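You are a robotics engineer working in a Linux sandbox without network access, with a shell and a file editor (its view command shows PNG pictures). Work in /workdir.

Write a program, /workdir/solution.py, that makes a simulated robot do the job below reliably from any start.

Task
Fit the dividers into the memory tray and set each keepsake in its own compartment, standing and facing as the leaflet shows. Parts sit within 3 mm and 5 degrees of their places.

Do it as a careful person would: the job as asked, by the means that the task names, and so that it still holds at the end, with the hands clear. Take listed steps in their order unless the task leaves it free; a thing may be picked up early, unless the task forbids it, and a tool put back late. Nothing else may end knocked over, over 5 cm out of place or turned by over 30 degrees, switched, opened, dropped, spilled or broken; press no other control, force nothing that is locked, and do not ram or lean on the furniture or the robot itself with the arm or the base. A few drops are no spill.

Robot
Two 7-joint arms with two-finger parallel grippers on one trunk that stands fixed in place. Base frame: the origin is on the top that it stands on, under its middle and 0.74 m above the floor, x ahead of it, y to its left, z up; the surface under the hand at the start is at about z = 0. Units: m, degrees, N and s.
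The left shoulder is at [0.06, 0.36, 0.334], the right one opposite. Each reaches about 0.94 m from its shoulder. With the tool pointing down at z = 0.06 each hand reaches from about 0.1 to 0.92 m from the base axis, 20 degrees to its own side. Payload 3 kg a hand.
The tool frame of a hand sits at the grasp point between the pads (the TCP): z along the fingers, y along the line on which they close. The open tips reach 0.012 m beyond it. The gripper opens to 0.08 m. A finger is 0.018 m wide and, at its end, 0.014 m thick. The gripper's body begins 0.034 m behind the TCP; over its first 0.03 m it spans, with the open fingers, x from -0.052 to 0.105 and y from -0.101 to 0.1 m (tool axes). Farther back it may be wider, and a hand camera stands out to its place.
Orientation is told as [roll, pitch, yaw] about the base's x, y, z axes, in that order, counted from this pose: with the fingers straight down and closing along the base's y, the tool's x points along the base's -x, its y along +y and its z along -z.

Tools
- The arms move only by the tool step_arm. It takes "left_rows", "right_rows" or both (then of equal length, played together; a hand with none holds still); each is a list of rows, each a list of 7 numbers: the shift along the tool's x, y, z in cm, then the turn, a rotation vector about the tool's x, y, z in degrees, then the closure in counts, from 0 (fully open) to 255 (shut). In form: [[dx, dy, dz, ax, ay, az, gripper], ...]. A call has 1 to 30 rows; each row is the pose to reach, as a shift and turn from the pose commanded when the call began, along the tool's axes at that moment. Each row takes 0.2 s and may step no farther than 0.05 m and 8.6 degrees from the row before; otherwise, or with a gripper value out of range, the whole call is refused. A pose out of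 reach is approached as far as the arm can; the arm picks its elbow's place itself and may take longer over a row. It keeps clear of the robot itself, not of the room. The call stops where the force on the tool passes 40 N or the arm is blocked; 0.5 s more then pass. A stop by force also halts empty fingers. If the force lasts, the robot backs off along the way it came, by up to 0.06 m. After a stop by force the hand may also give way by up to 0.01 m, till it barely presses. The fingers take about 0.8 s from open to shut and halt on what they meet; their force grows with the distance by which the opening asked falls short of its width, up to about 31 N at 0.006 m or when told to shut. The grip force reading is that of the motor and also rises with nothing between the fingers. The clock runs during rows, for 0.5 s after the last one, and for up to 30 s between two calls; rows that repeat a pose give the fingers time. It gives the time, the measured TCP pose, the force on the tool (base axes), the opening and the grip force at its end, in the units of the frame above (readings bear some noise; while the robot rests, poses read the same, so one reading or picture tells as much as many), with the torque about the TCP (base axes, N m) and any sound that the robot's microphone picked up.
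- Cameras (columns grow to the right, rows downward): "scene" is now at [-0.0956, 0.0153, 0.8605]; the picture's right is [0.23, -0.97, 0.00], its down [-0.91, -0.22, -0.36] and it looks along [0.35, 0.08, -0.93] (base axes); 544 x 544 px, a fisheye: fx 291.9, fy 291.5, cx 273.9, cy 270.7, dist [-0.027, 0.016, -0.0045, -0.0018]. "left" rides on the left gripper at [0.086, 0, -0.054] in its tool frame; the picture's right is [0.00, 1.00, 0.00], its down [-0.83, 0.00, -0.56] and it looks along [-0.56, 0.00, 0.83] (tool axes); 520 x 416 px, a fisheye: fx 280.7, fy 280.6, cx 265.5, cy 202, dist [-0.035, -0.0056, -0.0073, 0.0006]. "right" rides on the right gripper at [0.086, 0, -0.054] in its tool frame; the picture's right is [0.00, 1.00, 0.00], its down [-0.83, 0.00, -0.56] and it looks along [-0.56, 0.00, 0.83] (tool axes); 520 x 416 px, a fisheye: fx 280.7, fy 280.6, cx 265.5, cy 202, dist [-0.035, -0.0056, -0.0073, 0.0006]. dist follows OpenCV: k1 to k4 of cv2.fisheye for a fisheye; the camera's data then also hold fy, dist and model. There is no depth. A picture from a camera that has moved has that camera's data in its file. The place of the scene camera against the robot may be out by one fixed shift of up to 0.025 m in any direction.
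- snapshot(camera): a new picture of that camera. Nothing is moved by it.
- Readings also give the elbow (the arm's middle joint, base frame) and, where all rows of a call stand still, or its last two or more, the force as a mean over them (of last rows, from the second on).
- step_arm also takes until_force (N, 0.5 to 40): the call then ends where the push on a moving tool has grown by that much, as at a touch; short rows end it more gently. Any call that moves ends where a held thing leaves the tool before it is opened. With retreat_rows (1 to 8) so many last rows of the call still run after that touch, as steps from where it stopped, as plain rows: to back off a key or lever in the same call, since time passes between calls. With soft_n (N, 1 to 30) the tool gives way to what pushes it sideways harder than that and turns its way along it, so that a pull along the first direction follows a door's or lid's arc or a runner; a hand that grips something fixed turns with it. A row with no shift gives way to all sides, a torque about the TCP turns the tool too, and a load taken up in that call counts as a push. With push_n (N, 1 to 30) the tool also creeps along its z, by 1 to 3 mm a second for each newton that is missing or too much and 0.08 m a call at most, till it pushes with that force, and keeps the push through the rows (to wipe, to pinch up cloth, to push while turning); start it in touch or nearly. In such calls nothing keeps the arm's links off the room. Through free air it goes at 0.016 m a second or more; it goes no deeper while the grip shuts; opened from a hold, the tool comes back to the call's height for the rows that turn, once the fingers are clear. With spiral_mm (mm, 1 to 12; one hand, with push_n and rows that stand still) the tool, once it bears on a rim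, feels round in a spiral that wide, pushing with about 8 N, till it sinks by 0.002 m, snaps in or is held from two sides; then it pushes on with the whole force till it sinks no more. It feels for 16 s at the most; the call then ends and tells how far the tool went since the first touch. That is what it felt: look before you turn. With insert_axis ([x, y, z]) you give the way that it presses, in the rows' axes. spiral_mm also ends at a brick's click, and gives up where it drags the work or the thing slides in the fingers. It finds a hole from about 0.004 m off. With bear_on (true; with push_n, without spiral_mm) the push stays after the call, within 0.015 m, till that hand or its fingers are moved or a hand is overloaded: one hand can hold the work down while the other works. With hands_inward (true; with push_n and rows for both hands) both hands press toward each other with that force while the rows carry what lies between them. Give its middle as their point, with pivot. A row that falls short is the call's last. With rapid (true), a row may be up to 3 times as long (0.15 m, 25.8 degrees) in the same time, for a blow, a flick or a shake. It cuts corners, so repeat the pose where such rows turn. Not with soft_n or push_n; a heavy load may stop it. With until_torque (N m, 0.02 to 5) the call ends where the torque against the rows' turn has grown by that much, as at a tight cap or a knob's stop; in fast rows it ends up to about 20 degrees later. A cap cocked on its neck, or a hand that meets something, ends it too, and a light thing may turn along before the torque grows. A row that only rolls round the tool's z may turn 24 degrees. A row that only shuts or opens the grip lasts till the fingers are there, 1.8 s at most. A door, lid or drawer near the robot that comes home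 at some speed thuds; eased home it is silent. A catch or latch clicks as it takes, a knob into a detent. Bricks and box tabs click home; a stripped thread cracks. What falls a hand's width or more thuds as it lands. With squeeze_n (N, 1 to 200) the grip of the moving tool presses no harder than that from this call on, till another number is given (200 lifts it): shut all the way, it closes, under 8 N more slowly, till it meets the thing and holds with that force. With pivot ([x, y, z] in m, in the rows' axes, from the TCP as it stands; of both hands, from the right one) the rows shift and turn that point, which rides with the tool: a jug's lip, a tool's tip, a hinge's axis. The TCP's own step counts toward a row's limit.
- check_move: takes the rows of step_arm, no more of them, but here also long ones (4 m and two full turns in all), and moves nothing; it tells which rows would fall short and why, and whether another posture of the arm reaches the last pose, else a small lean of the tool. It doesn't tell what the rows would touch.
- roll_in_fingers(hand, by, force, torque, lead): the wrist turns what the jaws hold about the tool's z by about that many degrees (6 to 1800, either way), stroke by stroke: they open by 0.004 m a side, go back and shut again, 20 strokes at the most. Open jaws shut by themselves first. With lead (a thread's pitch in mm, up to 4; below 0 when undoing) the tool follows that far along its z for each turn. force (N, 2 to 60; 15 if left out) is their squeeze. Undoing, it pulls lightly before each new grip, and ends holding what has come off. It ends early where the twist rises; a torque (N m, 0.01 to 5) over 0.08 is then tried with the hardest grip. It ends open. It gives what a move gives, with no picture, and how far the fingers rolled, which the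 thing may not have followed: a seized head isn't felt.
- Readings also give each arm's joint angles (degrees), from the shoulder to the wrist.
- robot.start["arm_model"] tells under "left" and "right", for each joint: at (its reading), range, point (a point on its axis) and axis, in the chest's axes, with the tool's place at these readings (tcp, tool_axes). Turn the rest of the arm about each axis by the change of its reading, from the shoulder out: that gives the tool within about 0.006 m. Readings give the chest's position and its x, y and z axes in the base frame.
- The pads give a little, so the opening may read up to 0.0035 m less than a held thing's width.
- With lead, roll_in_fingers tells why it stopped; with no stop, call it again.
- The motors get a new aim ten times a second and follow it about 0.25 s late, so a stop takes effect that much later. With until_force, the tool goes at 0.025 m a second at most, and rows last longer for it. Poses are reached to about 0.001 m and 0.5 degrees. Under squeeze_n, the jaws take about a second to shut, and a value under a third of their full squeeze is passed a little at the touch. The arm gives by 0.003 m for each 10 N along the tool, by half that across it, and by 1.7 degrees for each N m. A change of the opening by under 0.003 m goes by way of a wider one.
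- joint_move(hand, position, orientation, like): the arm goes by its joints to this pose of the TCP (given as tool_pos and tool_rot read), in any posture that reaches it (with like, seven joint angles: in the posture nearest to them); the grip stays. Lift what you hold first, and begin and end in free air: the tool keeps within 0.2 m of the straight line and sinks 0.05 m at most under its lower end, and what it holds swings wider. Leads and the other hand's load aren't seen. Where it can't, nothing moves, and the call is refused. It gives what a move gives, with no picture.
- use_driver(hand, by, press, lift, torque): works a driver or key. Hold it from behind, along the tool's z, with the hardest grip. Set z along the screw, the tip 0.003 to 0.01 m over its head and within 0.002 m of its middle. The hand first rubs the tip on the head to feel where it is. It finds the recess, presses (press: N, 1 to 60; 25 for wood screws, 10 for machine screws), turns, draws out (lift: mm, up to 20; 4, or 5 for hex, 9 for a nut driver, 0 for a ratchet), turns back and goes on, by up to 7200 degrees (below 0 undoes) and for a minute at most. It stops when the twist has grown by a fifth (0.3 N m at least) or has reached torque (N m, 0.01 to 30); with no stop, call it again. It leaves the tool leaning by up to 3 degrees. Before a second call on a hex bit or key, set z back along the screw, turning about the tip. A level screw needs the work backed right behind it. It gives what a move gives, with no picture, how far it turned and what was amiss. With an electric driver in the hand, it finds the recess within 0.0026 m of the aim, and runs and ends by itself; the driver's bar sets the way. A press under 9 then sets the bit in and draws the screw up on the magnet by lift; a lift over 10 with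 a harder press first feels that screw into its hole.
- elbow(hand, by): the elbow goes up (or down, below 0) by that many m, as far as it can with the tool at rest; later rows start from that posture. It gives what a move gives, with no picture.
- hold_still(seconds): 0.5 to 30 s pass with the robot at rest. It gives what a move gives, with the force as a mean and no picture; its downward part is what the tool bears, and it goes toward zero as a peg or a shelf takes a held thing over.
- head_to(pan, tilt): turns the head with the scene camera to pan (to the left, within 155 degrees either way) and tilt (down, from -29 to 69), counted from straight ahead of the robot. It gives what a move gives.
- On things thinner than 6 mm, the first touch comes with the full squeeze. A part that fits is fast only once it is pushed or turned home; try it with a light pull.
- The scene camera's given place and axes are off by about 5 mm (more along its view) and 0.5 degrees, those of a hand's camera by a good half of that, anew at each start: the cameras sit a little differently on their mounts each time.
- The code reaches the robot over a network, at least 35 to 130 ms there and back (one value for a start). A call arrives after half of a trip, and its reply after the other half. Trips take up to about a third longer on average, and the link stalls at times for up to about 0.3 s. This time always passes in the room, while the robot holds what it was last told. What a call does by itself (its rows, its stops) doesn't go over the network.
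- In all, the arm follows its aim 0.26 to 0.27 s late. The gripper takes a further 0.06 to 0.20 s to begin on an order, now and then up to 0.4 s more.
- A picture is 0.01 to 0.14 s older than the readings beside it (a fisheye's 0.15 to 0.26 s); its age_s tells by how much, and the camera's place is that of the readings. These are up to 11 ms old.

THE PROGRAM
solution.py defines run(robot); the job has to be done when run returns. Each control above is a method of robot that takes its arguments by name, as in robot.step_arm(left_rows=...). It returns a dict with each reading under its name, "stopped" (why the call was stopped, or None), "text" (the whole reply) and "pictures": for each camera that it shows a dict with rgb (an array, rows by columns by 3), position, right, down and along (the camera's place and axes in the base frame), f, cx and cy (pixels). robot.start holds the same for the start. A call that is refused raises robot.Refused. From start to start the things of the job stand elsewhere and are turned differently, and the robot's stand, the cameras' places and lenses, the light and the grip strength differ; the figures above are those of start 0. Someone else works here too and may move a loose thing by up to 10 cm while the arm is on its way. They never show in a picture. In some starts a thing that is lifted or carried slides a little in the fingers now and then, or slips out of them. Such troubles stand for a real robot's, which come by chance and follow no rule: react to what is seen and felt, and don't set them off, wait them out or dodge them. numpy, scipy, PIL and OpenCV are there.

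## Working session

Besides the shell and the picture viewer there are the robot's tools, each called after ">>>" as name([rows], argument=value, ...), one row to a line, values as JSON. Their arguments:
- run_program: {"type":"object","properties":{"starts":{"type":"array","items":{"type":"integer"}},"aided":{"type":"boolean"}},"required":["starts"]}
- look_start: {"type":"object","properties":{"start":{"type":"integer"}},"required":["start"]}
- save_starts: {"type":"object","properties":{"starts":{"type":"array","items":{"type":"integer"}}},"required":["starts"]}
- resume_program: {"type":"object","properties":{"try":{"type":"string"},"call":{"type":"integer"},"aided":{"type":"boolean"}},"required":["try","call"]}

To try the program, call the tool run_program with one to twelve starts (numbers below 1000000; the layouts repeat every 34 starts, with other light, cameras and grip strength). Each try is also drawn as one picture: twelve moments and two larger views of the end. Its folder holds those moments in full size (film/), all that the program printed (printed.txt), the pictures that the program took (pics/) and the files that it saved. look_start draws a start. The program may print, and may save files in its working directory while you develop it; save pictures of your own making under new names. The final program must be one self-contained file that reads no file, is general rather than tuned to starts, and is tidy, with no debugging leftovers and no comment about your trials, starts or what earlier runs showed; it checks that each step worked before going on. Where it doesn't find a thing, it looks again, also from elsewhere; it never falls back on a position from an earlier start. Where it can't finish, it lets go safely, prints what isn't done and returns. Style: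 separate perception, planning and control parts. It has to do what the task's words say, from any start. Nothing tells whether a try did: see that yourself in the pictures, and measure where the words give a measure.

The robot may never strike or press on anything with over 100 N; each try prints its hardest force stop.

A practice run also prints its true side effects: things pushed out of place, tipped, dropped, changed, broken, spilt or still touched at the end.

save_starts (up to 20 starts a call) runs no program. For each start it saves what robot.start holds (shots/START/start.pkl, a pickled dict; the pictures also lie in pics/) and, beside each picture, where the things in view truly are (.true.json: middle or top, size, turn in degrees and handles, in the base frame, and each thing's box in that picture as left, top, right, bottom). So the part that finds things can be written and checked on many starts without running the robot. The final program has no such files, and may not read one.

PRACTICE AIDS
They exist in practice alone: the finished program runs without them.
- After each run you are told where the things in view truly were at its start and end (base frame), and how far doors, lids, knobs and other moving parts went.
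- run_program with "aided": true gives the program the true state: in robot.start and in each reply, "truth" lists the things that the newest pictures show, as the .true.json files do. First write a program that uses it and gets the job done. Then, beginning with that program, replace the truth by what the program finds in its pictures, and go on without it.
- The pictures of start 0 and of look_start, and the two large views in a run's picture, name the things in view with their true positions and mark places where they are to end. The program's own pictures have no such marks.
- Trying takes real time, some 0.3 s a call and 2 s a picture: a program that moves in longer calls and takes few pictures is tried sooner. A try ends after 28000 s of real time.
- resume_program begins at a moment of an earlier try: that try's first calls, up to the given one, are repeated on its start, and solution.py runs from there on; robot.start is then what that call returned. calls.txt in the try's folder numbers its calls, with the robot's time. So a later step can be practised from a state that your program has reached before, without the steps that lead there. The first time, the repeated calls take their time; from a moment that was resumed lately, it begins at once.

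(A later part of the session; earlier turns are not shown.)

```bash
cd /workdir; echo == 73; sed -n '/short divider/,$p' runs/023_start73/notes.txt | cut -c1-190 | tail -50; echo == 77; sed -n '/error short divider/,$p' runs/023_start77/notes.txt | cut -c1-190 | tail -70
```

```text
== 73
[133]   see short divider [323.4 512.9   6. ] 88.99 c2.5 v0.92 e0.88
[133] short divider left 8.0 True Grip(width=4, tips=11, angle=0, x=-62, y=0, cost=3) 15
[137]   see short divider [323.3 512.3   6. ] 88.88 c2.8 v1.00 e0.99
[140]   see short divider [323.1 510.7   6. ] -91.23 c2.7 v1.00 e1.00
[144]   gripped 0.0033 4 [ 1.2  0.1 -0.7]
[150]   tray [357.1 220.1] -89.78 0.88
[153]    stop: stopped in row 23 (left hand): the force on the tool changed by as much as was asked; the commanded pose now l
[154]    level [-0.1  6.9 23.6 -0.1  7.3 23.2] [-1.4  0.4  0.4] [-0.02 -0.05  0.  ]
[157]    over [ 3.4 -1.6 27.7  3.1 -0.1 38.3] [0.1 0.5 0.2] [-0.02 -0.01 -0.06]
[158]    end0 0 [ 2.6 -0.6 20.4  2.3  0.9 31. ] [-0.3  0.7 -0.6] [0.   0.03 0.  ]
[159]    over [-0.1 -0.3 18.9 -0.2  0.9 25.9] [ 1.   0.1 -0.3] [ 0.04 -0.08  0.03]
[160]    end1 0 [-0.  -0.7 19.  -0.   0.3 20. ] [ 0.3 -4.2  1.2] [-0.03 -0.03 -0.08]
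[161]    stop: stopped in row 22 (left hand): the force on the tool changed by as much as was asked; the commanded pose now l
[162]    home [ 0.  -0.1  0.8  0.   0.8  0.4] [-2.   0.3  0.7] [-0.   -0.07 -0.01]
[171]   tray [356.9 220.5] -89.66 0.91
[171]   error short divider [-0.1 -0.   0. ] [0.  0.  0.1] 0.95 0.93
[177]   see short divider [365.5 511.7   6. ] 88.97 c2.7 v0.92 e0.70
[177] short divider left 6.6 True Grip(width=4, tips=11, angle=0, x=-8, y=0, cost=0) 0
[180]   see short divider [365.1 511.8   6. ] 88.85 c2.9 v1.00 e1.00
[183]   see short divider [365.1 511.8   6. ] -91.14 c2.7 v1.00 e1.00
[187]   gripped 0.0033 4 [ 0.7  0.8 -1.4]
[190]    stop: stopped (left hand): the held thing left the tool; the commanded pose is now the measured one
[191]    travel: it slipped out of the fingers
[191] short divider: it slipped out of the fingers
[191] short divider: it is nowhere to be seen
[191] Stopped: the keepsakes can't go in without the dividers
[194] Not done: short divider, short divider, beach photo, star, lighthouse, boat, compass, heart, beach hut, sand bottle, sunset photo, pail
== 77
[168]   error short divider [-0.  -0.1  0. ] [ 0.  0. -0.] 0.9 0.85
[174]   see short divider [311.4 418.    6. ] 85.8 c2.6 v0.92 e0.77
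[174] short divider right 6.6 True Grip(width=4, tips=11, angle=0, x=-62, y=0, cost=3) 0
[181]   see short divider [311.  418.7   6. ] 85.71 c2.7 v1.00 e0.98
[184]   see short divider [310.8 419.2   6. ] 85.73 c2.4 v0.78 e0.99
[187]   gripped 0.0036 4 [-0.1 -0.1 -0.4]
[188] short divider: it slipped out of the fingers
[189]    stop: stopped in row 2 (right hand): the held thing left the tool; the commanded pose is now the measured one
[193]   track holder [353.6 413.9] 84.7
[197]   see short divider [308.7 426.1  27.9] 85.46 c1.6 v1.00 e0.82
[197] short divider right 5.5 True Grip(width=4, tips=11, angle=0, x=-62, y=0, cost=3) 0
[204]   see short divider [310.5 418.   27.9] 85.28 c1.2 v1.00 e0.88
[207]   see short divider [311.4 424.3  27.9] 85.4 c1.5 v0.76 e0.53
[211]   width 0.0 4
[212] short divider: the fingers didn't close on it
[220]   see short divider [307.9 419.   27.9] 85.48 c1.7 v1.00 e0.80
[220] short divider right 5.6 True Grip(width=4, tips=11, angle=0, x=-62, y=0, cost=3) 0
[227]   see short divider [309.8 411.9  27.9] 85.24 c1.4 v1.00 e0.89
[230]   see short divider [310.4 418.7  27.9] 85.38 c1.9 v0.76 e0.81
[234]   width 0.0 4
[235] short divider: the fingers didn't close on it
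[243]   see short divider [308.5 425.5  27.9] 85.5 c1.6 v1.00 e0.83
[243] short divider right 5.5 True Grip(width=4, tips=11, angle=0, x=-62, y=0, cost=3) 0
[250]   see short divider [309.8 417.7  27.9] 85.38 c1.1 v1.00 e0.85
[253]   see short divider [310.6 424.   27.9] 85.39 c1.4 v0.78 e0.78
[257]   width 0.0 4
[258] short divider: the fingers didn't close on it
[266]   see short divider [307.1 408.3  27.9] 85.49 c1.6 v1.00 e0.86
[266] short divider right 3.5 True Grip(width=4, tips=11, angle=0, x=-8, y=0, cost=0) 0
[273]   see short divider [310.1 417.3  27.9] 85.3 c1.5 v1.00 e0.90
[276]   see short divider [305.4 358.7  27.9] 85.32 c1.2 v0.75 e0.65
[276] short divider: it lies otherwise than was thought
[280]   see short divider [320.5 377.   27.9] 85.42 c-0.6 v1.00 e0.62
[283]   see short divider [317.7 376.9  27.9] 85.43 c-0.2 v1.00 e0.59
[283] short divider: it isn't where it was
[287]   track holder [353.6 413.5] 84.9
[292]   see short divider [320.5 378.   27.9] 85.42 c-0.5 v1.00 e0.62
[295]   see short divider [317.9 376.7  27.9] 85.41 c-0.2 v1.00 e0.56
[295] short divider: it isn't where it was
[299]   track holder [353.7 413.7] 84.9
[304]   see short divider [320.  374.6  27.9] 85.45 c-0.7 v1.00 e0.59
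[307]   see short divider [317.8 376.2  27.9] 85.42 c-0.2 v1.00 e0.56
[307] short divider: it isn't where it was
[311]   track holder [353.5 413.8] 84.9
[316]   see short divider [320.1 378.9  27.9] 85.45 c-0.5 v1.00 e0.62
[319]   see short divider [317.9 377.7  27.9] 85.47 c-0.2 v1.00 e0.61
[319] short divider: it isn't where it was
[319] Stopped: the keepsakes can't go in without the dividers
[323] Not done: short divider, short divider, beach photo, star, lighthouse, boat, compass, heart, beach hut, sand bottle, sunset photo, pail
```

```bash
cd /workdir && cat src/d_planning.py
```

```text
# ======================================================================================
# Planning
# ======================================================================================

HOVER = 0.075       # over a grip or a place: the hand's camera has it in the middle of its picture
HEADROOM = 0.06     # all that lies on the table is lower than this
WALL_GAP = np.array([0.0, 0.14])   # walls may stand this near to the mat, behind it and at its sides
BODY_GAP = 0.035    # kept from the robot's own body, of which BODY_SLACK may be given up at a stop
BODY_SLACK = 0.025
WORK_CENTRE = np.array([0.35, 0.0, 0.0])
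PICK_GAP, RELEASE_GAP = 0.008, 0.002   # between each open finger and the thing
NUDGE_OPENING = 0.008
CORNER_LEANS = (0, -15, 15, -19, -24, -29, 30, -35, 42, 50, 56)   # for reaching in beside the robot's body
JOINT_WEIGHT = np.array([1.5, 1.5, 1, 1, 0.7, 0.7, 0.3]) / 180


def other(hand):
    return HANDS[1 - HANDS.index(hand)]


def effort(start, goal):
    return np.linalg.norm((goal - start) * JOINT_WEIGHT, axis=-1)


def distances(a, b):
    """From each point of one set to each of another."""
    squares = (a ** 2).sum(axis=-1)[..., None] + (b ** 2).sum(axis=-1)[..., None, :] - 2 * a @ np.swapaxes(b, -1, -2)
    return np.sqrt(squares.clip(0))


class Space:
    """The room that one arm has, with the other arm at rest and perhaps a load in the hand."""

    def __init__(self, scene, hand, other_joints=PARKED, load=None):
        self.scene, self.hand = scene, hand
        self.other = ball_centres(link_frames(other(hand), other_joints))
        self.loaded = load is not None
        self.points = np.vstack([(0, 0, TIP), *([load] if self.loaded else [])])
        self.radii = np.concatenate([BALL_RADIUS, np.full(len(self.points), 0.004)])
        self.links = np.concatenate([BALL_LINK, np.full(len(self.points), 6)])
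        self.gripper = np.arange(len(self.radii)) >= len(BALL_RADIUS) - GRIPPER_BALLS

    def gaps(self, joints, low=False):
        """Gaps to each kind of obstacle in each posture, that to the robot's body first.

        A low gripper is among the things on the table, where hand_gap checks it instead.
        """
        frames = link_frames(self.hand, joints)
        centres = np.concatenate([ball_centres(frames), carried(frames[-1], self.points)], axis=1)
        x, y, z = np.moveaxis(centres, -1, 0)
        near, far = self.scene.table.low - WALL_GAP, self.scene.table.high + WALL_GAP
        inner = self.links < 4
        own = distances(centres, centres[:, inner]) - self.radii[inner]
        own[:, self.links[:, None] - self.links[inner] < 3] = 1
        body = np.concatenate([distances(centres, self.other) - BALL_RADIUS, own[..., self.links[inner] < 2]], axis=-1)
        body[:, self.gripper[:, None] & (np.concatenate([BALL_LINK, BALL_LINK[BALL_LINK < 2]]) == 0)] = 1
        body[:, self.links < 4, len(BALL_LINK):] = 1
        body = body.min(axis=-1) - BODY_GAP
        fixed = [body, own.min(axis=-1), np.min([far[0] - x, far[1] - y, y - near[1]], axis=0)]
        loose = [z - HEADROOM, STAND.distance(centres) - 0.005]
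        deep = (z - self.radii < HEADROOM) & ~self.gripper & (self.links > 1)
        if low and deep.any():
            loose[0][deep] = np.min([z[deep], *(solid.distance(apply(inverse(frame), centres[deep]))
                                                for solid, frame in self.scene.solids())], axis=0) - 0.005
        if self.scene.leaflet.pose is not None:
            loose.append(LEAFLET.distance(apply(inverse(self.scene.leaflet.pose), centres)) - 0.012)
        moving = self.links > 1
        gaps = [(gap - self.radii)[:, moving].min(axis=1) for gap in fixed]
        gaps += [(gap - self.radii)[:, moving & ~(self.gripper & low)].min(axis=1) for gap in loose]
        return np.array([*gaps, column_gap(frames[-1]), *([-frames[-1][:, 2, 2] - 0.4] * self.loaded)]).T

    def options(self, tool, low=False):
        """Clear postures for a pose of the tool, and how awkward each is."""
        joints = postures(self.hand, tool)
        room = np.minimum(joints - JOINT_LOW, JOINT_HIGH - joints)
        costs = (3 * np.exp(-room / 12).sum(axis=1) + (np.abs(joints[:, [2, 4]]) / 110).sum(axis=1) ** 2
                 + np.maximum(np.abs(joints[:, 0]) - 90, 0) / 45 + np.exp((35 - joints[:, 3]) / 12)
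                 + 0.7 * np.exp(-(joints[:, 5] / 12) ** 2))
        best = np.argsort(costs)[:100:2]
        if not len(best):
            return joints, costs
        gaps = self.gaps(joints[best], low)
        clear = (gaps[:, 0] > -BODY_SLACK) & (gaps[:, 1:].min(axis=1) > 0)
        return joints[best][clear], costs[best][clear] + 1.2 * np.exp(-gaps[clear].min(axis=1) / 0.015)

    def hovering(self, hover, lows, low_costs):
        """The cost and the posture of hovering such that one of the low postures is near."""
        highs, high_costs = self.options(hover)
        change = np.abs(lows[:, None] - highs).max(axis=-1)
        costs = np.where(change < 40, (low_costs[:, None] + high_costs) / 2 + change / 60, np.inf).min(axis=0)
        return (costs.min(), highs[costs.argmin()]) if np.isfinite(costs).any() else (np.inf, None)

    def path(self, start, goal, seed=0):
        """Postures between which the joints can move evenly, from start to goal; None if there are none."""
        least = np.minimum(self.gaps(np.array([start, goal])).min(axis=0), 0) - 1e-6

        def free(a, b):
            return np.all(self.gaps(np.linspace(a, b, 2 + int(np.abs(b - a).max() / 3))) >= least)

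        if free(start, goal):
            return [goal]
        random = np.random.default_rng(seed)
        nodes = random.uniform([-150, -80, -60, 50, -30, -15, -200], [150, 60, 60, 165, 30, 15, 110], (560, 7))
        nodes[:, 5] += 180 - nodes[:, 1] - nodes[:, 3]
        nodes[:200] = np.linspace(start, goal, 200) + random.normal(0, 16, (200, 7))
        nodes[200:260] = np.repeat([start, goal], 30, axis=0) + random.normal(0, 8, (60, 7))
        for end, rise, inward in product((start, goal), (0.06, 0.14, 0.22), (0, 0.1)):
            tool = tool_at(self.hand, end)
            above = postures(self.hand, raised(pose(inward * unit(WORK_CENTRE - tool[:3, 3]) * [1, 1, 0]) @ tool, rise))
            nodes = np.vstack([nodes, above[np.argsort(effort(end, above))[:12:4]]])
        nodes = nodes[np.all((nodes > JOINT_LOW + 8) & (nodes < JOINT_HIGH - 8), axis=1)]
        nodes = np.vstack([start, goal, nodes[self.gaps(nodes).min(axis=1) > 0.005]])
        lengths = effort(nodes[:, None], nodes) ** 1.3 + 0.15
        known_free = set()
        for _ in range(600):
            distance, previous = dijkstra(lengths, indices=1, return_predecessors=True)
            if np.isinf(distance[0]):
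                break
            route = [0]
            while route[-1] != 1:
                route.append(previous[route[-1]])
            for edge in zip(route, route[1:]):
                if edge not in known_free and not free(*nodes[list(edge)]):
                    lengths[edge] = lengths[edge[::-1]] = 0
                    break
                known_free.add(edge)
            else:
                return list(nodes[route[1:]])
        return None


def gap_between(pieces, obstacles, enough=0.02):
    """The least gap between two lists of (solid, pose) pairs."""
    gap = enough
    for (piece, frame), (solid, place) in product(pieces, obstacles):
        if np.linalg.norm(frame[:3, 3] - place[:3, 3]) > piece.reach + solid.reach + gap:
            continue
        relative = inverse(place) @ frame
        corners = apply(relative, piece.corners)
        if np.all(corners.min(axis=0) < solid.high + gap) and np.all(corners.max(axis=0) > solid.low - gap):
            for body, points in ((solid, apply(relative, piece.edge_points)),
                                 (piece, apply(inverse(relative), solid.edge_points))):
                close = np.all((points > body.low - gap) & (points < body.high + gap), axis=1)
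                gap = body.distance(points[close]).min(initial=gap)
    return gap


def hand_gap(tool, opening, obstacles):
    """How far the fingers and the palm are from the table, the stand and (solid, pose) pairs."""
    pieces = [(PALM, tool), *((finger, tool @ pose((0, side * opening / 2, 0))) for side, finger in FINGERS.items())]
    lowest = min(apply(frame, piece.corners)[:, 2].min() for piece, frame in pieces)
    return gap_between(pieces, [*obstacles, (STAND, np.eye(4))], min(lowest, 0.02))


def hold_of(grip, lean=0):
    """The tool's pose in the frame of the thing that it holds."""
    centred = pose((-0.75 * TIP * np.sin(np.radians(lean)), 0, 0), turn("y", lean))
    return flat_pose(grip.x * MM, grip.y * MM, grip.angle, grip.tips * MM + TIP) @ DOWN @ centred


def rough_grips(part):
    """Grips off the middle or askew, which will do to fetch a keepsake out of a corner."""
    tips, ticks, grips = part.grips[0].tips, np.arange(-24, 24.1, 0.4), []
    points = np.array(list(product(ticks, ticks, (tips + 1, tips + 8))))
    section = points[part.solid.distance(points * MM) < 0]
    for angle, slide in product(range(0, part.period, 15), (0, -7, 7, -13, 13, -17, 17)):
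        along, across, _ = (section @ turn("z", angle)).T
        under, beside = (np.abs(along - slide) < reach for reach in (PAD_WIDTH / 2, PAD_WIDTH / 2 + 3))
        if not under.any():
            continue
        low, high = across[under].min(), across[under].max()
        slope = max(low - across[beside].min(), across[beside].max() - high) / 3
        one, two = (along[under & (np.abs(across - side) < 0.5)] for side in (low, high))
        skew = max(one.min() - two.max(), two.min() - one.max(), 0) / (high - low)
        if slope < 0.5 and skew < 0.45:
            x, y, _ = turn("z", angle) @ (slide, (low + high) / 2, 0)
            cost = 3 * (slope + skew) + abs(slide) / 8
            grips += [Grip(high - low, tips + higher, angle, x, y, cost + higher / 5) for higher in (0, 3.5)]
    return grips


def load_of(solid, held):
    """Points that outline a held solid, in the tool's frame."""
    return apply(held, np.vstack([solid.corners[::max(len(solid.corners) // 8, 1)],
                                  np.linspace(solid.low, solid.high, 9)]))


def viewpoint(point, distance, yaw, lean=0):
    """A pose of the tool from which its camera looks at a point."""
    axes = turn("z", yaw) @ DOWN[:3, :3] @ turn("y", lean)
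    return pose(point - axes @ (CAMERA_PLACE + distance * CAMERA_AXIS), axes)


@dataclass
class Stop:
    """One end of a transfer: the thing's pose there, and the tool's pose and posture over it."""
    cost: float
    frame: np.ndarray
    hover: np.ndarray
    joints: np.ndarray
    opening: float
    lift: float = 0.0    # how far over its place the thing is let go, for the fingers to have room


@dataclass
class Transfer:
    cost: float
    part: Part
    hand: str
    grip: Grip
    hold: np.ndarray
    pick: Stop
    place: Stop
    final: bool = True


class Planner:
    """Chooses the hand, the grip and the postures for moving a part."""

    def __init__(self, scene):
        self.scene = scene
        self.refused = []    # (hand, tool pose) that the robot would not reach

    def is_refused(self, hand, tool):
        return any(hand == which and np.all(np.less(difference(tool, known), (0.006, 6)))
                   for which, known in self.refused)

    def _stop(self, part, hand, hold, frame, opening, room, lift=0.0):
        """The stop with the handiest hover from which the way down is clear, or None."""
        tool, obstacles = raised(frame @ hold, lift), self.scene.solids(part)
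        if self.is_refused(hand, tool):
            return None
        space = Space(self.scene, hand, load=load_of(part.solid, inverse(hold)))
        lows = space.options(tool, low=True)
        if not len(lows[0]):
            return None
        gate = raised(frame @ hold, self.gate_height(part, frame, hold))
        back, inward = -tool[:3, 2] * [1, 1, 0], unit((WORK_CENTRE - tool[:3, 3]) * [1, 1, 0])
        for aside in (0, 0.04, 0.08):
            hover = pose(HOVER * back + aside * inward) @ raised(frame @ hold, HOVER)
            cost, joints = space.hovering(hover, *lows)
            if joints is not None and not self.is_refused(hand, hover):
                way = [pose(share * (hover - gate)[:3, 3]) @ gate for share in (0, 0.2, 0.4, 0.7)]
                least = min(min(hand_gap(step, opening, obstacles), self.load_gap(part, step @ inverse(hold)))
                            for step in way)
                if least > 1.5 * MM:
                    cost += aside / 0.06 + lift / 0.008
                    cost += 2 * np.exp(-min(room, least) / 0.003) + 3 * np.exp(-column_gap(tool) / 0.003)
                    return Stop(cost, frame, hover, joints, opening, lift)
        return None

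    def load_gap(self, part, frame):
        return gap_between([(part.solid, frame)], [*self.scene.solids(part), (STAND, np.eye(4))], 0.01)

    def gate_height(self, part, frame, hold):
        """How far to rise straight up for the fingers to clear the thing, or the thing its surroundings."""
        height = apply(frame, part.solid.corners)[:, 2].max() - (frame @ hold)[2, 3] + TIP + 0.009
        in_tray = self.scene.tray.covers(frame[:3, 3], part.solid.radius / 2)
        return max(height, (RIM + 8) * MM - frame[2, 3]) if in_tray else height

    def pick_stop(self, part, hand, grip, hold, frame):
        if column_gap(frame @ hold) < 0:
            return None
        for gap in (PICK_GAP, PICK_GAP / 2, PICK_GAP / 3):
            opening = grip.width * MM + 2 * gap
            room = hand_gap(frame @ hold, opening, self.scene.solids(part))
            if room > 1.5 * MM:
                return self._stop(part, hand, hold, frame, opening, room * gap / PICK_GAP)
        return None

    def place_stop(self, part, hand, grip, hold, frame):
        opening = grip.width * MM + 2 * RELEASE_GAP
        lift, room = self.release_lift(part, frame @ hold, opening)
        return None if lift is None else self._stop(part, hand, hold, frame, opening, room + 0.002, lift)

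    def release_lift(self, part, tool, opening):
        """How far the tool must stay over a pose for the fingers to open there, and their room then."""
        lift, obstacles = 0.0, self.scene.solids(part)
        while lift < (0.001 if part.is_divider else 0.022):
            room = hand_gap(raised(tool, lift), opening, obstacles)
            if room > 1.0 * MM:
                return lift, room
            lift += max(1.05 * MM - room, 1.0 * MM)
        return None, 0.0

    def transfers(self, part, origin, destinations, grips, leans, bound=np.inf):
        """The best way to move the part from one pose to any of some others, if it costs less than the bound."""
        best = None
        for grip, lean, hand in sorted(product(grips, leans, HANDS), key=lambda way: way[0].cost + abs(way[1]) / 15):
            hold, base = hold_of(grip, lean), grip.cost + abs(lean) / 15
            if base + 1.5 > bound:
                break
            picks = [stop for frame in part.alike(origin) if (stop := self.pick_stop(part, hand, grip, hold, frame))
                     and base + stop.cost < bound]
            places = [stop for frame in (destinations if picks else ())
                      if (stop := self.place_stop(part, hand, grip, hold, frame))]
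            for pick, place in product(picks, places):
                cost = base + pick.cost + place.cost + effort(pick.joints, place.joints)
                if cost < bound:
                    best, bound = Transfer(cost, part, hand, grip, hold, pick, place), cost
        return best

    def free_spots(self, part):
        """A few places on the table with room round them, the handiest first, each as a list of poses."""
        points = np.array(list(product(np.arange(0.14, 0.56, 0.04), np.arange(-0.4, 0.41, 0.04), [0.01])))
        room = np.min([solid.distance(apply(inverse(frame), points))
                       for solid, frame in [*self.scene.solids(part), (STAND, np.eye(4))]], axis=0)
        good = (room > part.solid.radius + 0.025) & self.scene.table.holds(points, 0.06)
        awkward = np.linalg.norm(points - WORK_CENTRE, axis=1) - 2 * np.minimum(room, part.solid.radius + 0.06)
        return [[flat_pose(x, y, yaw) for yaw in range(0, 360, 45)]
                for x, y, _ in points[good][np.argsort(awkward[good])][:12:3]]

    def direct(self, part, origin):
        targets = part.alike(self.scene.target(part))
        upright = self.transfers(part, origin, targets, part.grips, (0,))
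        if upright and upright.cost < 9:
            return upright
        return self.transfers(part, origin, targets, part.grips, (-15, 15, -30, 30),
                              upright.cost if upright else np.inf) or upright

    def staging(self, part, bound=np.inf):
        """A transfer to a free spot from which the part can go straight to its place."""
        for grips in [part.grips] if part.is_divider else [part.grips, rough_grips(part)]:
            for frames in self.free_spots(part):
                move = self.transfers(part, part.pose, frames, grips, CORNER_LEANS, bound)
                if move is None:
                    break
                if self.direct(part, move.place.frame):
                    return replace(move, final=False)
        return None

    def next_move(self, part):
        """A transfer of the part to its place, or else to a better spot, or else of a neighbour out of its way."""
        direct = self.direct(part, part.pose)
        if self.scene.in_compartment(part) or direct and (direct.cost < 15 or part.is_divider):
            return direct
        move = self.staging(part, direct.cost - 3 if direct else np.inf) or direct
        neighbours = {np.linalg.norm(loose.pose[:3, 3] - part.pose[:3, 3]): loose for loose in self.scene.loose()
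                      if loose is not part and loose.pose is not None}
        for distance in sorted(neighbours):
            if move is None and distance < 0.16:
                move = self.staging(neighbours[distance])
        return move

    def redirect(self, move, final):
        """The transfer with a new stop for the part in hand: at its place if final, else anywhere safe."""
        part = move.part
        for frames in [part.alike(self.scene.target(part))] if final else self.free_spots(part):
            stops = [stop for frame in frames if (stop := self.place_stop(part, move.hand, move.grip, move.hold, frame))]
            if stops:
                return replace(move, place=min(stops, key=lambda stop: stop.cost), final=final)
        return self.redirect(move, False) if final else replace(move, place=move.pick, final=False)

    def nudging(self, part, joints):
        """The hand, its hold and its stop for pressing on the top of a part that stands in its compartment."""
        ways = []
        for lean in (0, -15, 15, -30, 30):
            for hand, angle in product(HANDS, range(0, 360, 45)):
                hold = hold_of(Grip(0, part.solid.high[2] / MM, angle), lean)
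                room = hand_gap(part.pose @ hold, NUDGE_OPENING, self.scene.solids(part))
                if room > 3 * MM and (stop := self._stop(part, hand, hold, part.pose, NUDGE_OPENING, room)):
                    ways.append((stop.cost + abs(lean) / 10 + effort(joints[hand], stop.joints), hand, hold, stop))
            if ways and min(way[0] for way in ways) < 5:
                break
        return min(ways, key=lambda way: way[0])[1:] if ways else None

    def viewing(self, hand, tools, start):
        """The handiest of these poses of the tool with its posture, as (cost, pose, posture)."""
        best = np.inf, None, None
        for tool in tools:
            joints, costs = Space(self.scene, hand).options(tool)
            if len(joints) and not self.is_refused(hand, tool):
                costs = costs + effort(start, joints)
                best = min(best, (costs.min(), tool, joints[costs.argmin()]), key=lambda option: option[0])
        return best
```

```bash
cd /workdir && sed -n 1,330p src/c_perception.py
```

```text
# ======================================================================================
# Perception
# ======================================================================================

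CAMERA_PLACE = np.array([0.086, 0.0, -0.054])   # of a hand camera, in the tool frame
CAMERA_AXIS = np.array([-0.56, 0.0, 0.83])
COLOURS = np.array(list(PAINTS.values()), np.float32)
DARK = 10      # added to colours, so that the grain in dark places doesn't count as a hue
MISFIT = 5.0   # the cost of a colour that a paint does not explain at all

# Spreads (shift in m, turn in rad) that a fit allows about the axes of a frame.
SLIDE_ON_TABLE = np.array([0.02, 0.02, 0, 0, 0, 0.3])
SLIDE_IN_SPACE = np.array([0.02, 0.02, 0.006, 0, 0, 0.02])
SEEMING = np.array([0.003, 0.003, 0.005, 0, 0, 0.015])
SLIDE_IN_FINGERS = np.array([0.0002, 0.0002, 0.004, 0, 0.08, 0.02])
GRIPPING = np.array([0.0001, 0.0005, 0, 0, 0, 0.02])
PLAY_IN_SLOTS = np.array([0.0004, 0.0004, 0, 0, 0, 0.003])
SLIDE_IN_SLOTS = np.array([0.002, 0.001, 0.006, 0, 0.04, 0.006])
SLIDE_IN_COMPARTMENT = np.array([0.003, 0.003, 0, 0, 0, 0.07])
SETTLING = np.array([0.0002, 0.0002, 0.0005, 0, 0.005, 0.006])
MOUNT_SPREAD = np.array([0.003, 0.003, 0.004, 0.006, 0.006, 0.006])

# What each open finger hides, for the finger on either side.
FINGER_OUTLINES = {
    side: Solid(("hidden", box((-10, 10), (-1.5 * side, 15.5 * side), (-14, 13))),
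                ("hidden", np.vstack([box((-11, 11), (4 * side, 16 * side), (-8,)),
                                      box((-13, 13), (8 * side, 34 * side), (-26, -40))])), spacing=20)
    for side in (-1, 1)}


@dataclass
class Table:
    """The mat's extent."""
    low: np.ndarray = field(default_factory=lambda: np.array([-0.1, -1.0]))
    high: np.ndarray = field(default_factory=lambda: np.array([1.0, 1.0]))

    def holds(self, points, margin=0.0):
        flat = np.asarray(points)[..., :2]
        return np.all((flat > self.low + margin) & (flat < self.high - margin), axis=-1)

    def points(self, spacing):
        ticks = (np.arange(low + spacing, high - spacing / 2, spacing) for low, high in zip(self.low, self.high))
        return np.array(list(product(*ticks, [0.0])))


@dataclass
class Camera:
    """What has been learnt about one camera."""
    mount_error: np.ndarray = field(default_factory=lambda: np.eye(4))
    shift: np.ndarray = field(default_factory=lambda: np.zeros(3))
    tint: np.ndarray = field(default_factory=lambda: np.ones(3))


class View:
    """One picture, with the camera's geometry and what the robot hides in it."""

    def __init__(self, picture, camera, table, balls, tool=None, opening=0.0):
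        self.rgb = picture["rgb"].astype(np.float32)
        self.camera, self.table, self.balls, self.tool = camera, table, balls, tool
        self.focal = np.array([picture["f"], picture["fy"]])
        self.middle = np.array([picture["cx"], picture["cy"]])
        self.distortion = np.array(picture["dist"])
        axes = np.column_stack([picture[name] for name in ("right", "down", "along")])
        place = picture["position"] if tool is None else apply(tool, CAMERA_PLACE)
        self.given = pose(place, Rotation.from_matrix(axes).as_matrix())
        self.screens = [(STAND, np.eye(4))]
        if tool is not None:
            self.screens += [(outline, tool @ pose((0, side * opening / 2, 0)))
                             for side, outline in FINGER_OUTLINES.items()]
        self.light = self._measure_light()

    @property
    def frame(self):
        return pose(self.camera.shift) @ self.given @ self.camera.mount_error

    @property
    def origin(self):
        return self.frame[:3, 3]

    def _measure_light(self):
        """The light at each pixel, as told by the mat round it."""
        stride = int(np.clip(0.005 * self.focal[0] / self.origin[2], 2, 8))
        pixels, seen = self.grid(stride), self.rgb[::stride, ::stride]
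        red, green, blue = np.moveaxis(seen, -1, 0)
        mat = (blue < 250) & (blue > 1.25 * red) & (green > 1.08 * red) & (blue > 1.05 * green)
        mat &= (self.usable(pixels) & self.table.holds(self.ground(pixels))).reshape(mat.shape)
        if mat.sum() > 150:
            self.camera.tint = np.median(seen[mat], axis=0) / COLOURS[MAT]
        weight = mat[..., None].astype(np.float32).repeat(3, axis=-1)
        nearby = ((cv2.GaussianBlur(weight * seen, (0, 0), 8) + 0.02 * self.camera.tint * COLOURS[MAT])
                  / (cv2.GaussianBlur(weight, (0, 0), 8) + 0.02))
        even = cv2.medianBlur(np.where(weight > 0, seen, nearby).round().astype(np.uint8), 17)
        return cv2.resize(even, self.rgb.shape[1::-1]).clip(1) / COLOURS[MAT]

    def _stretch(self, angle):
        return 1 + np.polyval([*self.distortion[::-1], 0], angle ** 2)

    def pixel_size(self, point):
        return np.linalg.norm(point - self.origin) / self.focal[0]

    def grid(self, stride):
        rows, columns = np.mgrid[0:self.rgb.shape[0]:stride, 0:self.rgb.shape[1]:stride]
        return np.column_stack([columns.ravel(), rows.ravel()]).astype(float)

    def project(self, points, frame=None):
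        local = apply(inverse(self.frame if frame is None else frame), points)
        across = np.hypot(local[..., 0], local[..., 1]) + 1e-12
        angle = np.minimum(np.arctan2(across, local[..., 2]), 1.3)
        return local[..., :2] * (angle * self._stretch(angle) / across)[..., None] * self.focal + self.middle

    def rays(self, pixels):
        flat = (pixels - self.middle) / self.focal
        angle = radius = np.minimum(np.linalg.norm(flat, axis=-1, keepdims=True), 1.2)
        for _ in range(5):
            angle = radius / self._stretch(angle)
        return np.concatenate([unit(flat) * np.sin(angle), np.cos(angle)], axis=-1) @ self.frame[:3, :3].T

    def ground(self, pixels, height=0.0):
        """Where the pixels' rays come down to a height."""
        rays = self.rays(pixels)
        return self.origin + rays * (height - self.origin[2]) / np.minimum(rays[..., 2:], -1e-3)

    def usable(self, pixels):
        """Which pixels lie in the picture and are not hidden by the robot's body."""
        size = np.array(self.rgb.shape[1::-1])
        good = np.all((pixels > 2) & (pixels < size - 3), axis=-1)
        good &= np.linalg.norm((pixels - self.middle) / self.focal, axis=-1) < 0.93
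        rays = self.rays(pixels)
        if self.tool is not None:
            local = rays @ self.tool[:3, :3]
            good &= np.degrees(np.arctan2(-local[:, 0], local[:, 2])) < 70
        offsets = self.balls[:, :3] - self.origin
        along = rays @ offsets.T
        inside = (offsets ** 2).sum(axis=1) - along ** 2 < self.balls[:, 3] ** 2
        return good & ~np.any(inside & (along > 0), axis=1)

    def colours(self, pixels):
        flat = pixels.reshape(-1, 2).astype(np.float32)
        rows = np.resize(flat, (len(flat) // 1024 + 1, 1024, 2))
        values = cv2.remap(self.rgb, rows, None, cv2.INTER_LINEAR, borderMode=cv2.BORDER_REPLICATE)
        return values.reshape(-1, 3)[:len(flat)].reshape(*pixels.shape[:-1], 3)

    def trace(self, pixels, scene):
        """Distance, paint and normal of what the pixels should show of (solid, pose) pairs."""
        rays, ground = self.rays(pixels), self.ground(pixels)
        depth = np.linalg.norm(ground - self.origin, axis=1)
        paint = np.where(self.table.holds(ground), MAT, HIDDEN)
        normal = np.tile([0.0, 0.0, 1.0], (len(rays), 1))
        for solid, frame in [*scene, *self.screens]:
            distance, face = solid.cast(apply(inverse(frame), self.origin), rays @ frame[:3, :3])
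            nearer = distance < depth
            depth[nearer], paint[nearer] = distance[nearer], solid.paints[face[nearer]]
            normal[nearer] = solid.planes[face[nearer], :3] @ frame[:3, :3].T
        return depth, paint, normal

    def paint_costs(self, pixels, paints=slice(None)):
        """How badly each paint, lit more or less, explains each pixel's colour."""
        colours = self.colours(pixels)
        columns, rows = np.clip(pixels.astype(int), 0, np.array(self.rgb.shape[1::-1]) - 1).T
        lit = COLOURS[paints] * self.light[rows, columns, None]
        weighted = lit * np.where(colours < 250, 1, 0.02)[:, None]
        gain = (np.einsum("npc,nc->np", weighted, colours) + 1) / (np.einsum("npc,npc->np", weighted, lit) + 1)
        hue = np.linalg.norm(colours[:, None] - np.minimum(gain[..., None] * lit, 255), axis=-1)
        hue /= 3 + 0.05 * np.linalg.norm(colours, axis=-1, keepdims=True)
        is_mat = np.arange(len(COLOURS))[paints] == MAT
        shade = np.where(is_mat, np.log(gain) / np.where(gain > 1, 0.18, 0.4), np.log(gain / 0.9) / 0.6)
        return np.minimum(((hue * np.where(is_mat, 1.8, 1)) ** 2 + shade ** 2) / 2, MISFIT)


class Patch:
    """The part of a view round a point, as evidence for each paint against the known scene."""

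    def __init__(self, view, centre, radius, grain, reach, scene):
        self.view, self.step = view, max(grain, 0.7 * view.pixel_size(centre))
        steepness = max(-unit(centre - view.origin)[2], 0.45)
        self.margin = int(np.ceil(reach / self.step))
        half = int(np.ceil(radius / steepness / self.step)) + self.margin
        self.size = 2 * half + 1
        ticks = np.arange(-half, half + 1) * self.step
        points = centre + np.stack(np.meshgrid(ticks, ticks, [0.0], indexing="ij"), axis=-1).reshape(-1, 3)
        pixels = view.project(points)
        self.rays = unit(points - view.origin)
        self.depth, behind, _ = view.trace(pixels, scene)
        costs = view.paint_costs(pixels)
        self.evidence = (costs[np.arange(len(costs)), behind][:, None] - costs).astype(np.float32)
        self.usable = view.usable(pixels) & (behind != HIDDEN)
        self.evidence[~self.usable] = 0

    def render(self, solid, frame):
        """The paint that the solid would show in each cell; -1 where it doesn't show."""
        distance, face = solid.cast(apply(inverse(frame), self.view.origin), self.rays @ frame[:3, :3])
        return np.where(distance < self.depth + 1e-5, solid.paints[face], -1), np.isfinite(distance)

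    def judge(self, solid, frame):
        paint, outline = self.render(solid, frame)
        cells = np.flatnonzero((paint >= 0) & self.usable)
        total = float(self.evidence[cells, paint[cells]].sum())
        return Sighting(frame, total * self.step ** 2, total / max(len(cells), 1),
                        len(cells) / max(outline.sum(), 1))

    def slide(self, solid, frame):
        """The best sighting of the solid when it is shifted over the table."""
        shape, inner = (self.size, self.size), slice(self.margin, self.size - self.margin)
        paint = self.render(solid, frame)[0].reshape(shape)[inner, inner]
        scores = np.zeros((2 * self.margin + 1,) * 2, np.float32)
        for index in np.unique(paint[paint >= 0]):
            scores += cv2.matchTemplate(self.evidence[:, index].reshape(shape),
                                        (paint == index).astype(np.float32), cv2.TM_CCORR)
        cell = np.array(np.unravel_index(scores.argmax(), scores.shape)) - self.margin
        return scores.max(), pose((*cell * self.step, 0)) @ frame

    def best(self, solid, frames):
        _, frame = max((self.slide(solid, frame) for frame in frames), key=lambda found: found[0])
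        return self.judge(solid, frame)


@dataclass
class Sighting:
    pose: np.ndarray
    evidence: float      # summed over the area
    clarity: float       # evidence for each cell, up to MISFIT
    visible: float       # the share of the thing that is in sight
    edge_share: float = 0.0   # the share of its edges that lie where they should


def hue_of(colours):
    logs = np.log(colours + DARK)
    return logs - logs.mean(axis=-1, keepdims=True)


class Outline:
    """The edges of a solid that a view should show, and what should lie on either side of each."""

    def __init__(self, view, solid, frame, scene):
        points = apply(frame, solid.edge_points)
        pixels = view.project(points)
        along = unit(view.project(points + 1e-4 * solid.edge_tangents @ frame[:3, :3].T) - pixels)
        across = along[:, ::-1] * [1, -1]
        kept = np.flatnonzero(view.usable(pixels))
        probes = pixels[kept] + np.array([-1.0, 0.0, 1.0])[:, None, None] * across[kept]
        depth, paint, normal = (values.reshape(3, len(kept), *values.shape[1:])
                                for values in view.trace(probes.reshape(-1, 2), [(solid, frame), *scene]))
        looks = COLOURS[paint] * (0.6 + 0.4 * normal[..., 2:])
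        flush = (np.sum(normal[0] * normal[2], axis=1) > 0.99) & (np.abs(depth[0] - depth[2]) < 3 * MM)
        creased = (normal[::2, :, 2].max(axis=0) > 0.5) & (np.sum(normal[0] * normal[2], axis=1) < 0.5)
        gap = depth - np.linalg.norm(points[kept] - view.origin, axis=1)
        shows = ((gap[1] > -0.5 * MM) & (np.abs(gap).min(axis=0) < 2 * MM) & np.all(paint != HIDDEN, axis=0)
                 & ((paint[0] != paint[2]) | creased))
        self.view, self.index = view, kept[shows]
        self.points, self.along, self.across = solid.edge_points[self.index], along[self.index], across[self.index]
        self.hues = hue_of(COLOURS[paint[::2, shows]] * view.camera.tint)
        self.contrast = np.log((looks[2] + DARK) / (looks[0] + DARK))[shows]
        self.reversed_weight = np.where(flush, 0, 0.6)[shows]   # shadows can reverse a step, but not a print's

    def _colours(self, pixels):
        return np.mean([self.view.colours(pixels + side * self.along) for side in (-0.8, 0.8)], axis=0)

    def likeness(self, pixels):
        """From 0 to 1, how much the picture looks like each edge at pixels given for it."""
        sides = np.array([self._colours(pixels + side * self.across) for side in (-1.3, 1.3)])
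        step = np.log((sides[1] + DARK) / (sides[0] + DARK))
        amiss = sum(np.sum((hue_of(colours) - hue) ** 2, axis=-1) for colours, hue in zip(sides, self.hues))
        sense = np.where(np.sum(step * self.contrast, axis=-1) > 0, 1, self.reversed_weight)
        size = np.linalg.norm(step, axis=-1)
        return size / (size + 0.3) * sense / np.sqrt(1 + amiss / 0.05)

    def support(self, frames):
        """The mean likeness of the edges for each of these poses of the solid."""
        return self.likeness(self.view.project(carried(frames, self.points))).sum(axis=-1) / max(len(self.index), 1)

    def match(self, frame, reach):
        """Looks across each edge; gives where it lies in the picture, and whether it was found."""
        pixels = self.view.project(apply(frame, self.points))
        offsets = np.arange(-np.ceil(reach) - 1, np.ceil(reach) + 1.1, 0.5)
        profile = self._colours(pixels + offsets[:, None, None] * self.across)
        slope = np.linalg.norm(profile[2:] - profile[:-2], axis=-1)
        before, peak, after, offsets = slope[:-2], slope[1:-1], slope[2:], offsets[2:-2, None]
        merit = (self.likeness(pixels + offsets[..., None] * self.across) * np.exp(-0.5 * (offsets / reach) ** 2)
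                 * ((peak >= before) & (peak > after) & (peak > 3)))
        exact = offsets + (before - after) / (4 * np.minimum(before - 2 * peak + after, -1e-6))
        shift = np.take_along_axis(exact, merit.argmax(axis=0)[None], axis=0)[0]
        return pixels + shift[:, None] * self.across, merit.max(axis=0) > 0.08


def twists(vectors):
    frames = np.tile(np.eye(4), (len(vectors), 1, 1))
    frames[:, :3, :3], frames[:, :3, 3] = Rotation.from_rotvec(vectors[:, 3:]).as_matrix(), vectors[:, :3]
    return frames


def vote(view, solid, frame, scene, spread, axes=np.eye(4), pivot=None):
    """The pose, within about the spread along the axes, whose edges the view supports best."""
    outline = Outline(view, solid, frame, scene)
    pivot = pose(apply(frame, solid.centre) if pivot is None else pivot, axes[:3, :3])
    random, best = np.random.default_rng(0), np.zeros((1, 6))
    for scale in (1, 0.3, 0.12):
        tried = np.vstack([best, best[np.arange(500) % len(best)] + scale * random.normal(size=(500, 6)) * (spread > 0)])
        frames = pivot @ twists(tried * spread) @ inverse(pivot) @ frame
        order = np.argsort(0.004 * np.linalg.norm(tried, axis=1) - outline.support(frames))
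        best = tried[order[:10]]
    return frames[order[0]]


def fit_edges(views, solid, frame, scene, spread=SLIDE_ON_TABLE, axes=np.eye(4),
              reaches=(6, 4, 2.5, 2), apparent=None, bias=None):
    """Moves the solid, by about the spread along the axes, till its edges lie on the views'.

    Given the solid's apparent pose in each view, the camera's mount is fitted too. The bias tells
    how many pixels off each edge is known to lie. Gives the pose and the share of edges that fit.
    """
    camera, calibrate = views[0].camera, apparent is not None
    pivot = pose(apply(frame, solid.centre), axes[:3, :3])
    spreads = np.concatenate([spread, MOUNT_SPREAD * calibrate])
    free = np.flatnonzero(spreads)
    bias = np.zeros(len(solid.edge_points)) if bias is None else bias

    def unpack(values):
        full = np.zeros(12)
        full[free] = values * spreads[free]
        mount = twist(full[6:]) if calibrate else camera.mount_error
        return pivot @ twist(full[:6]) @ inverse(pivot) @ frame, mount

    def residuals(values, matches):
        placed, mount = unpack(values)
        misses = []
        for outline, pixels, found in matches:
            shown = outline.view.project(apply(placed, outline.points), pose(camera.shift) @ outline.view.given @ mount)
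            misses.append((np.sum((shown - pixels) * outline.across, axis=1) + bias[outline.index])[found])
        return np.concatenate([*misses, values])
```

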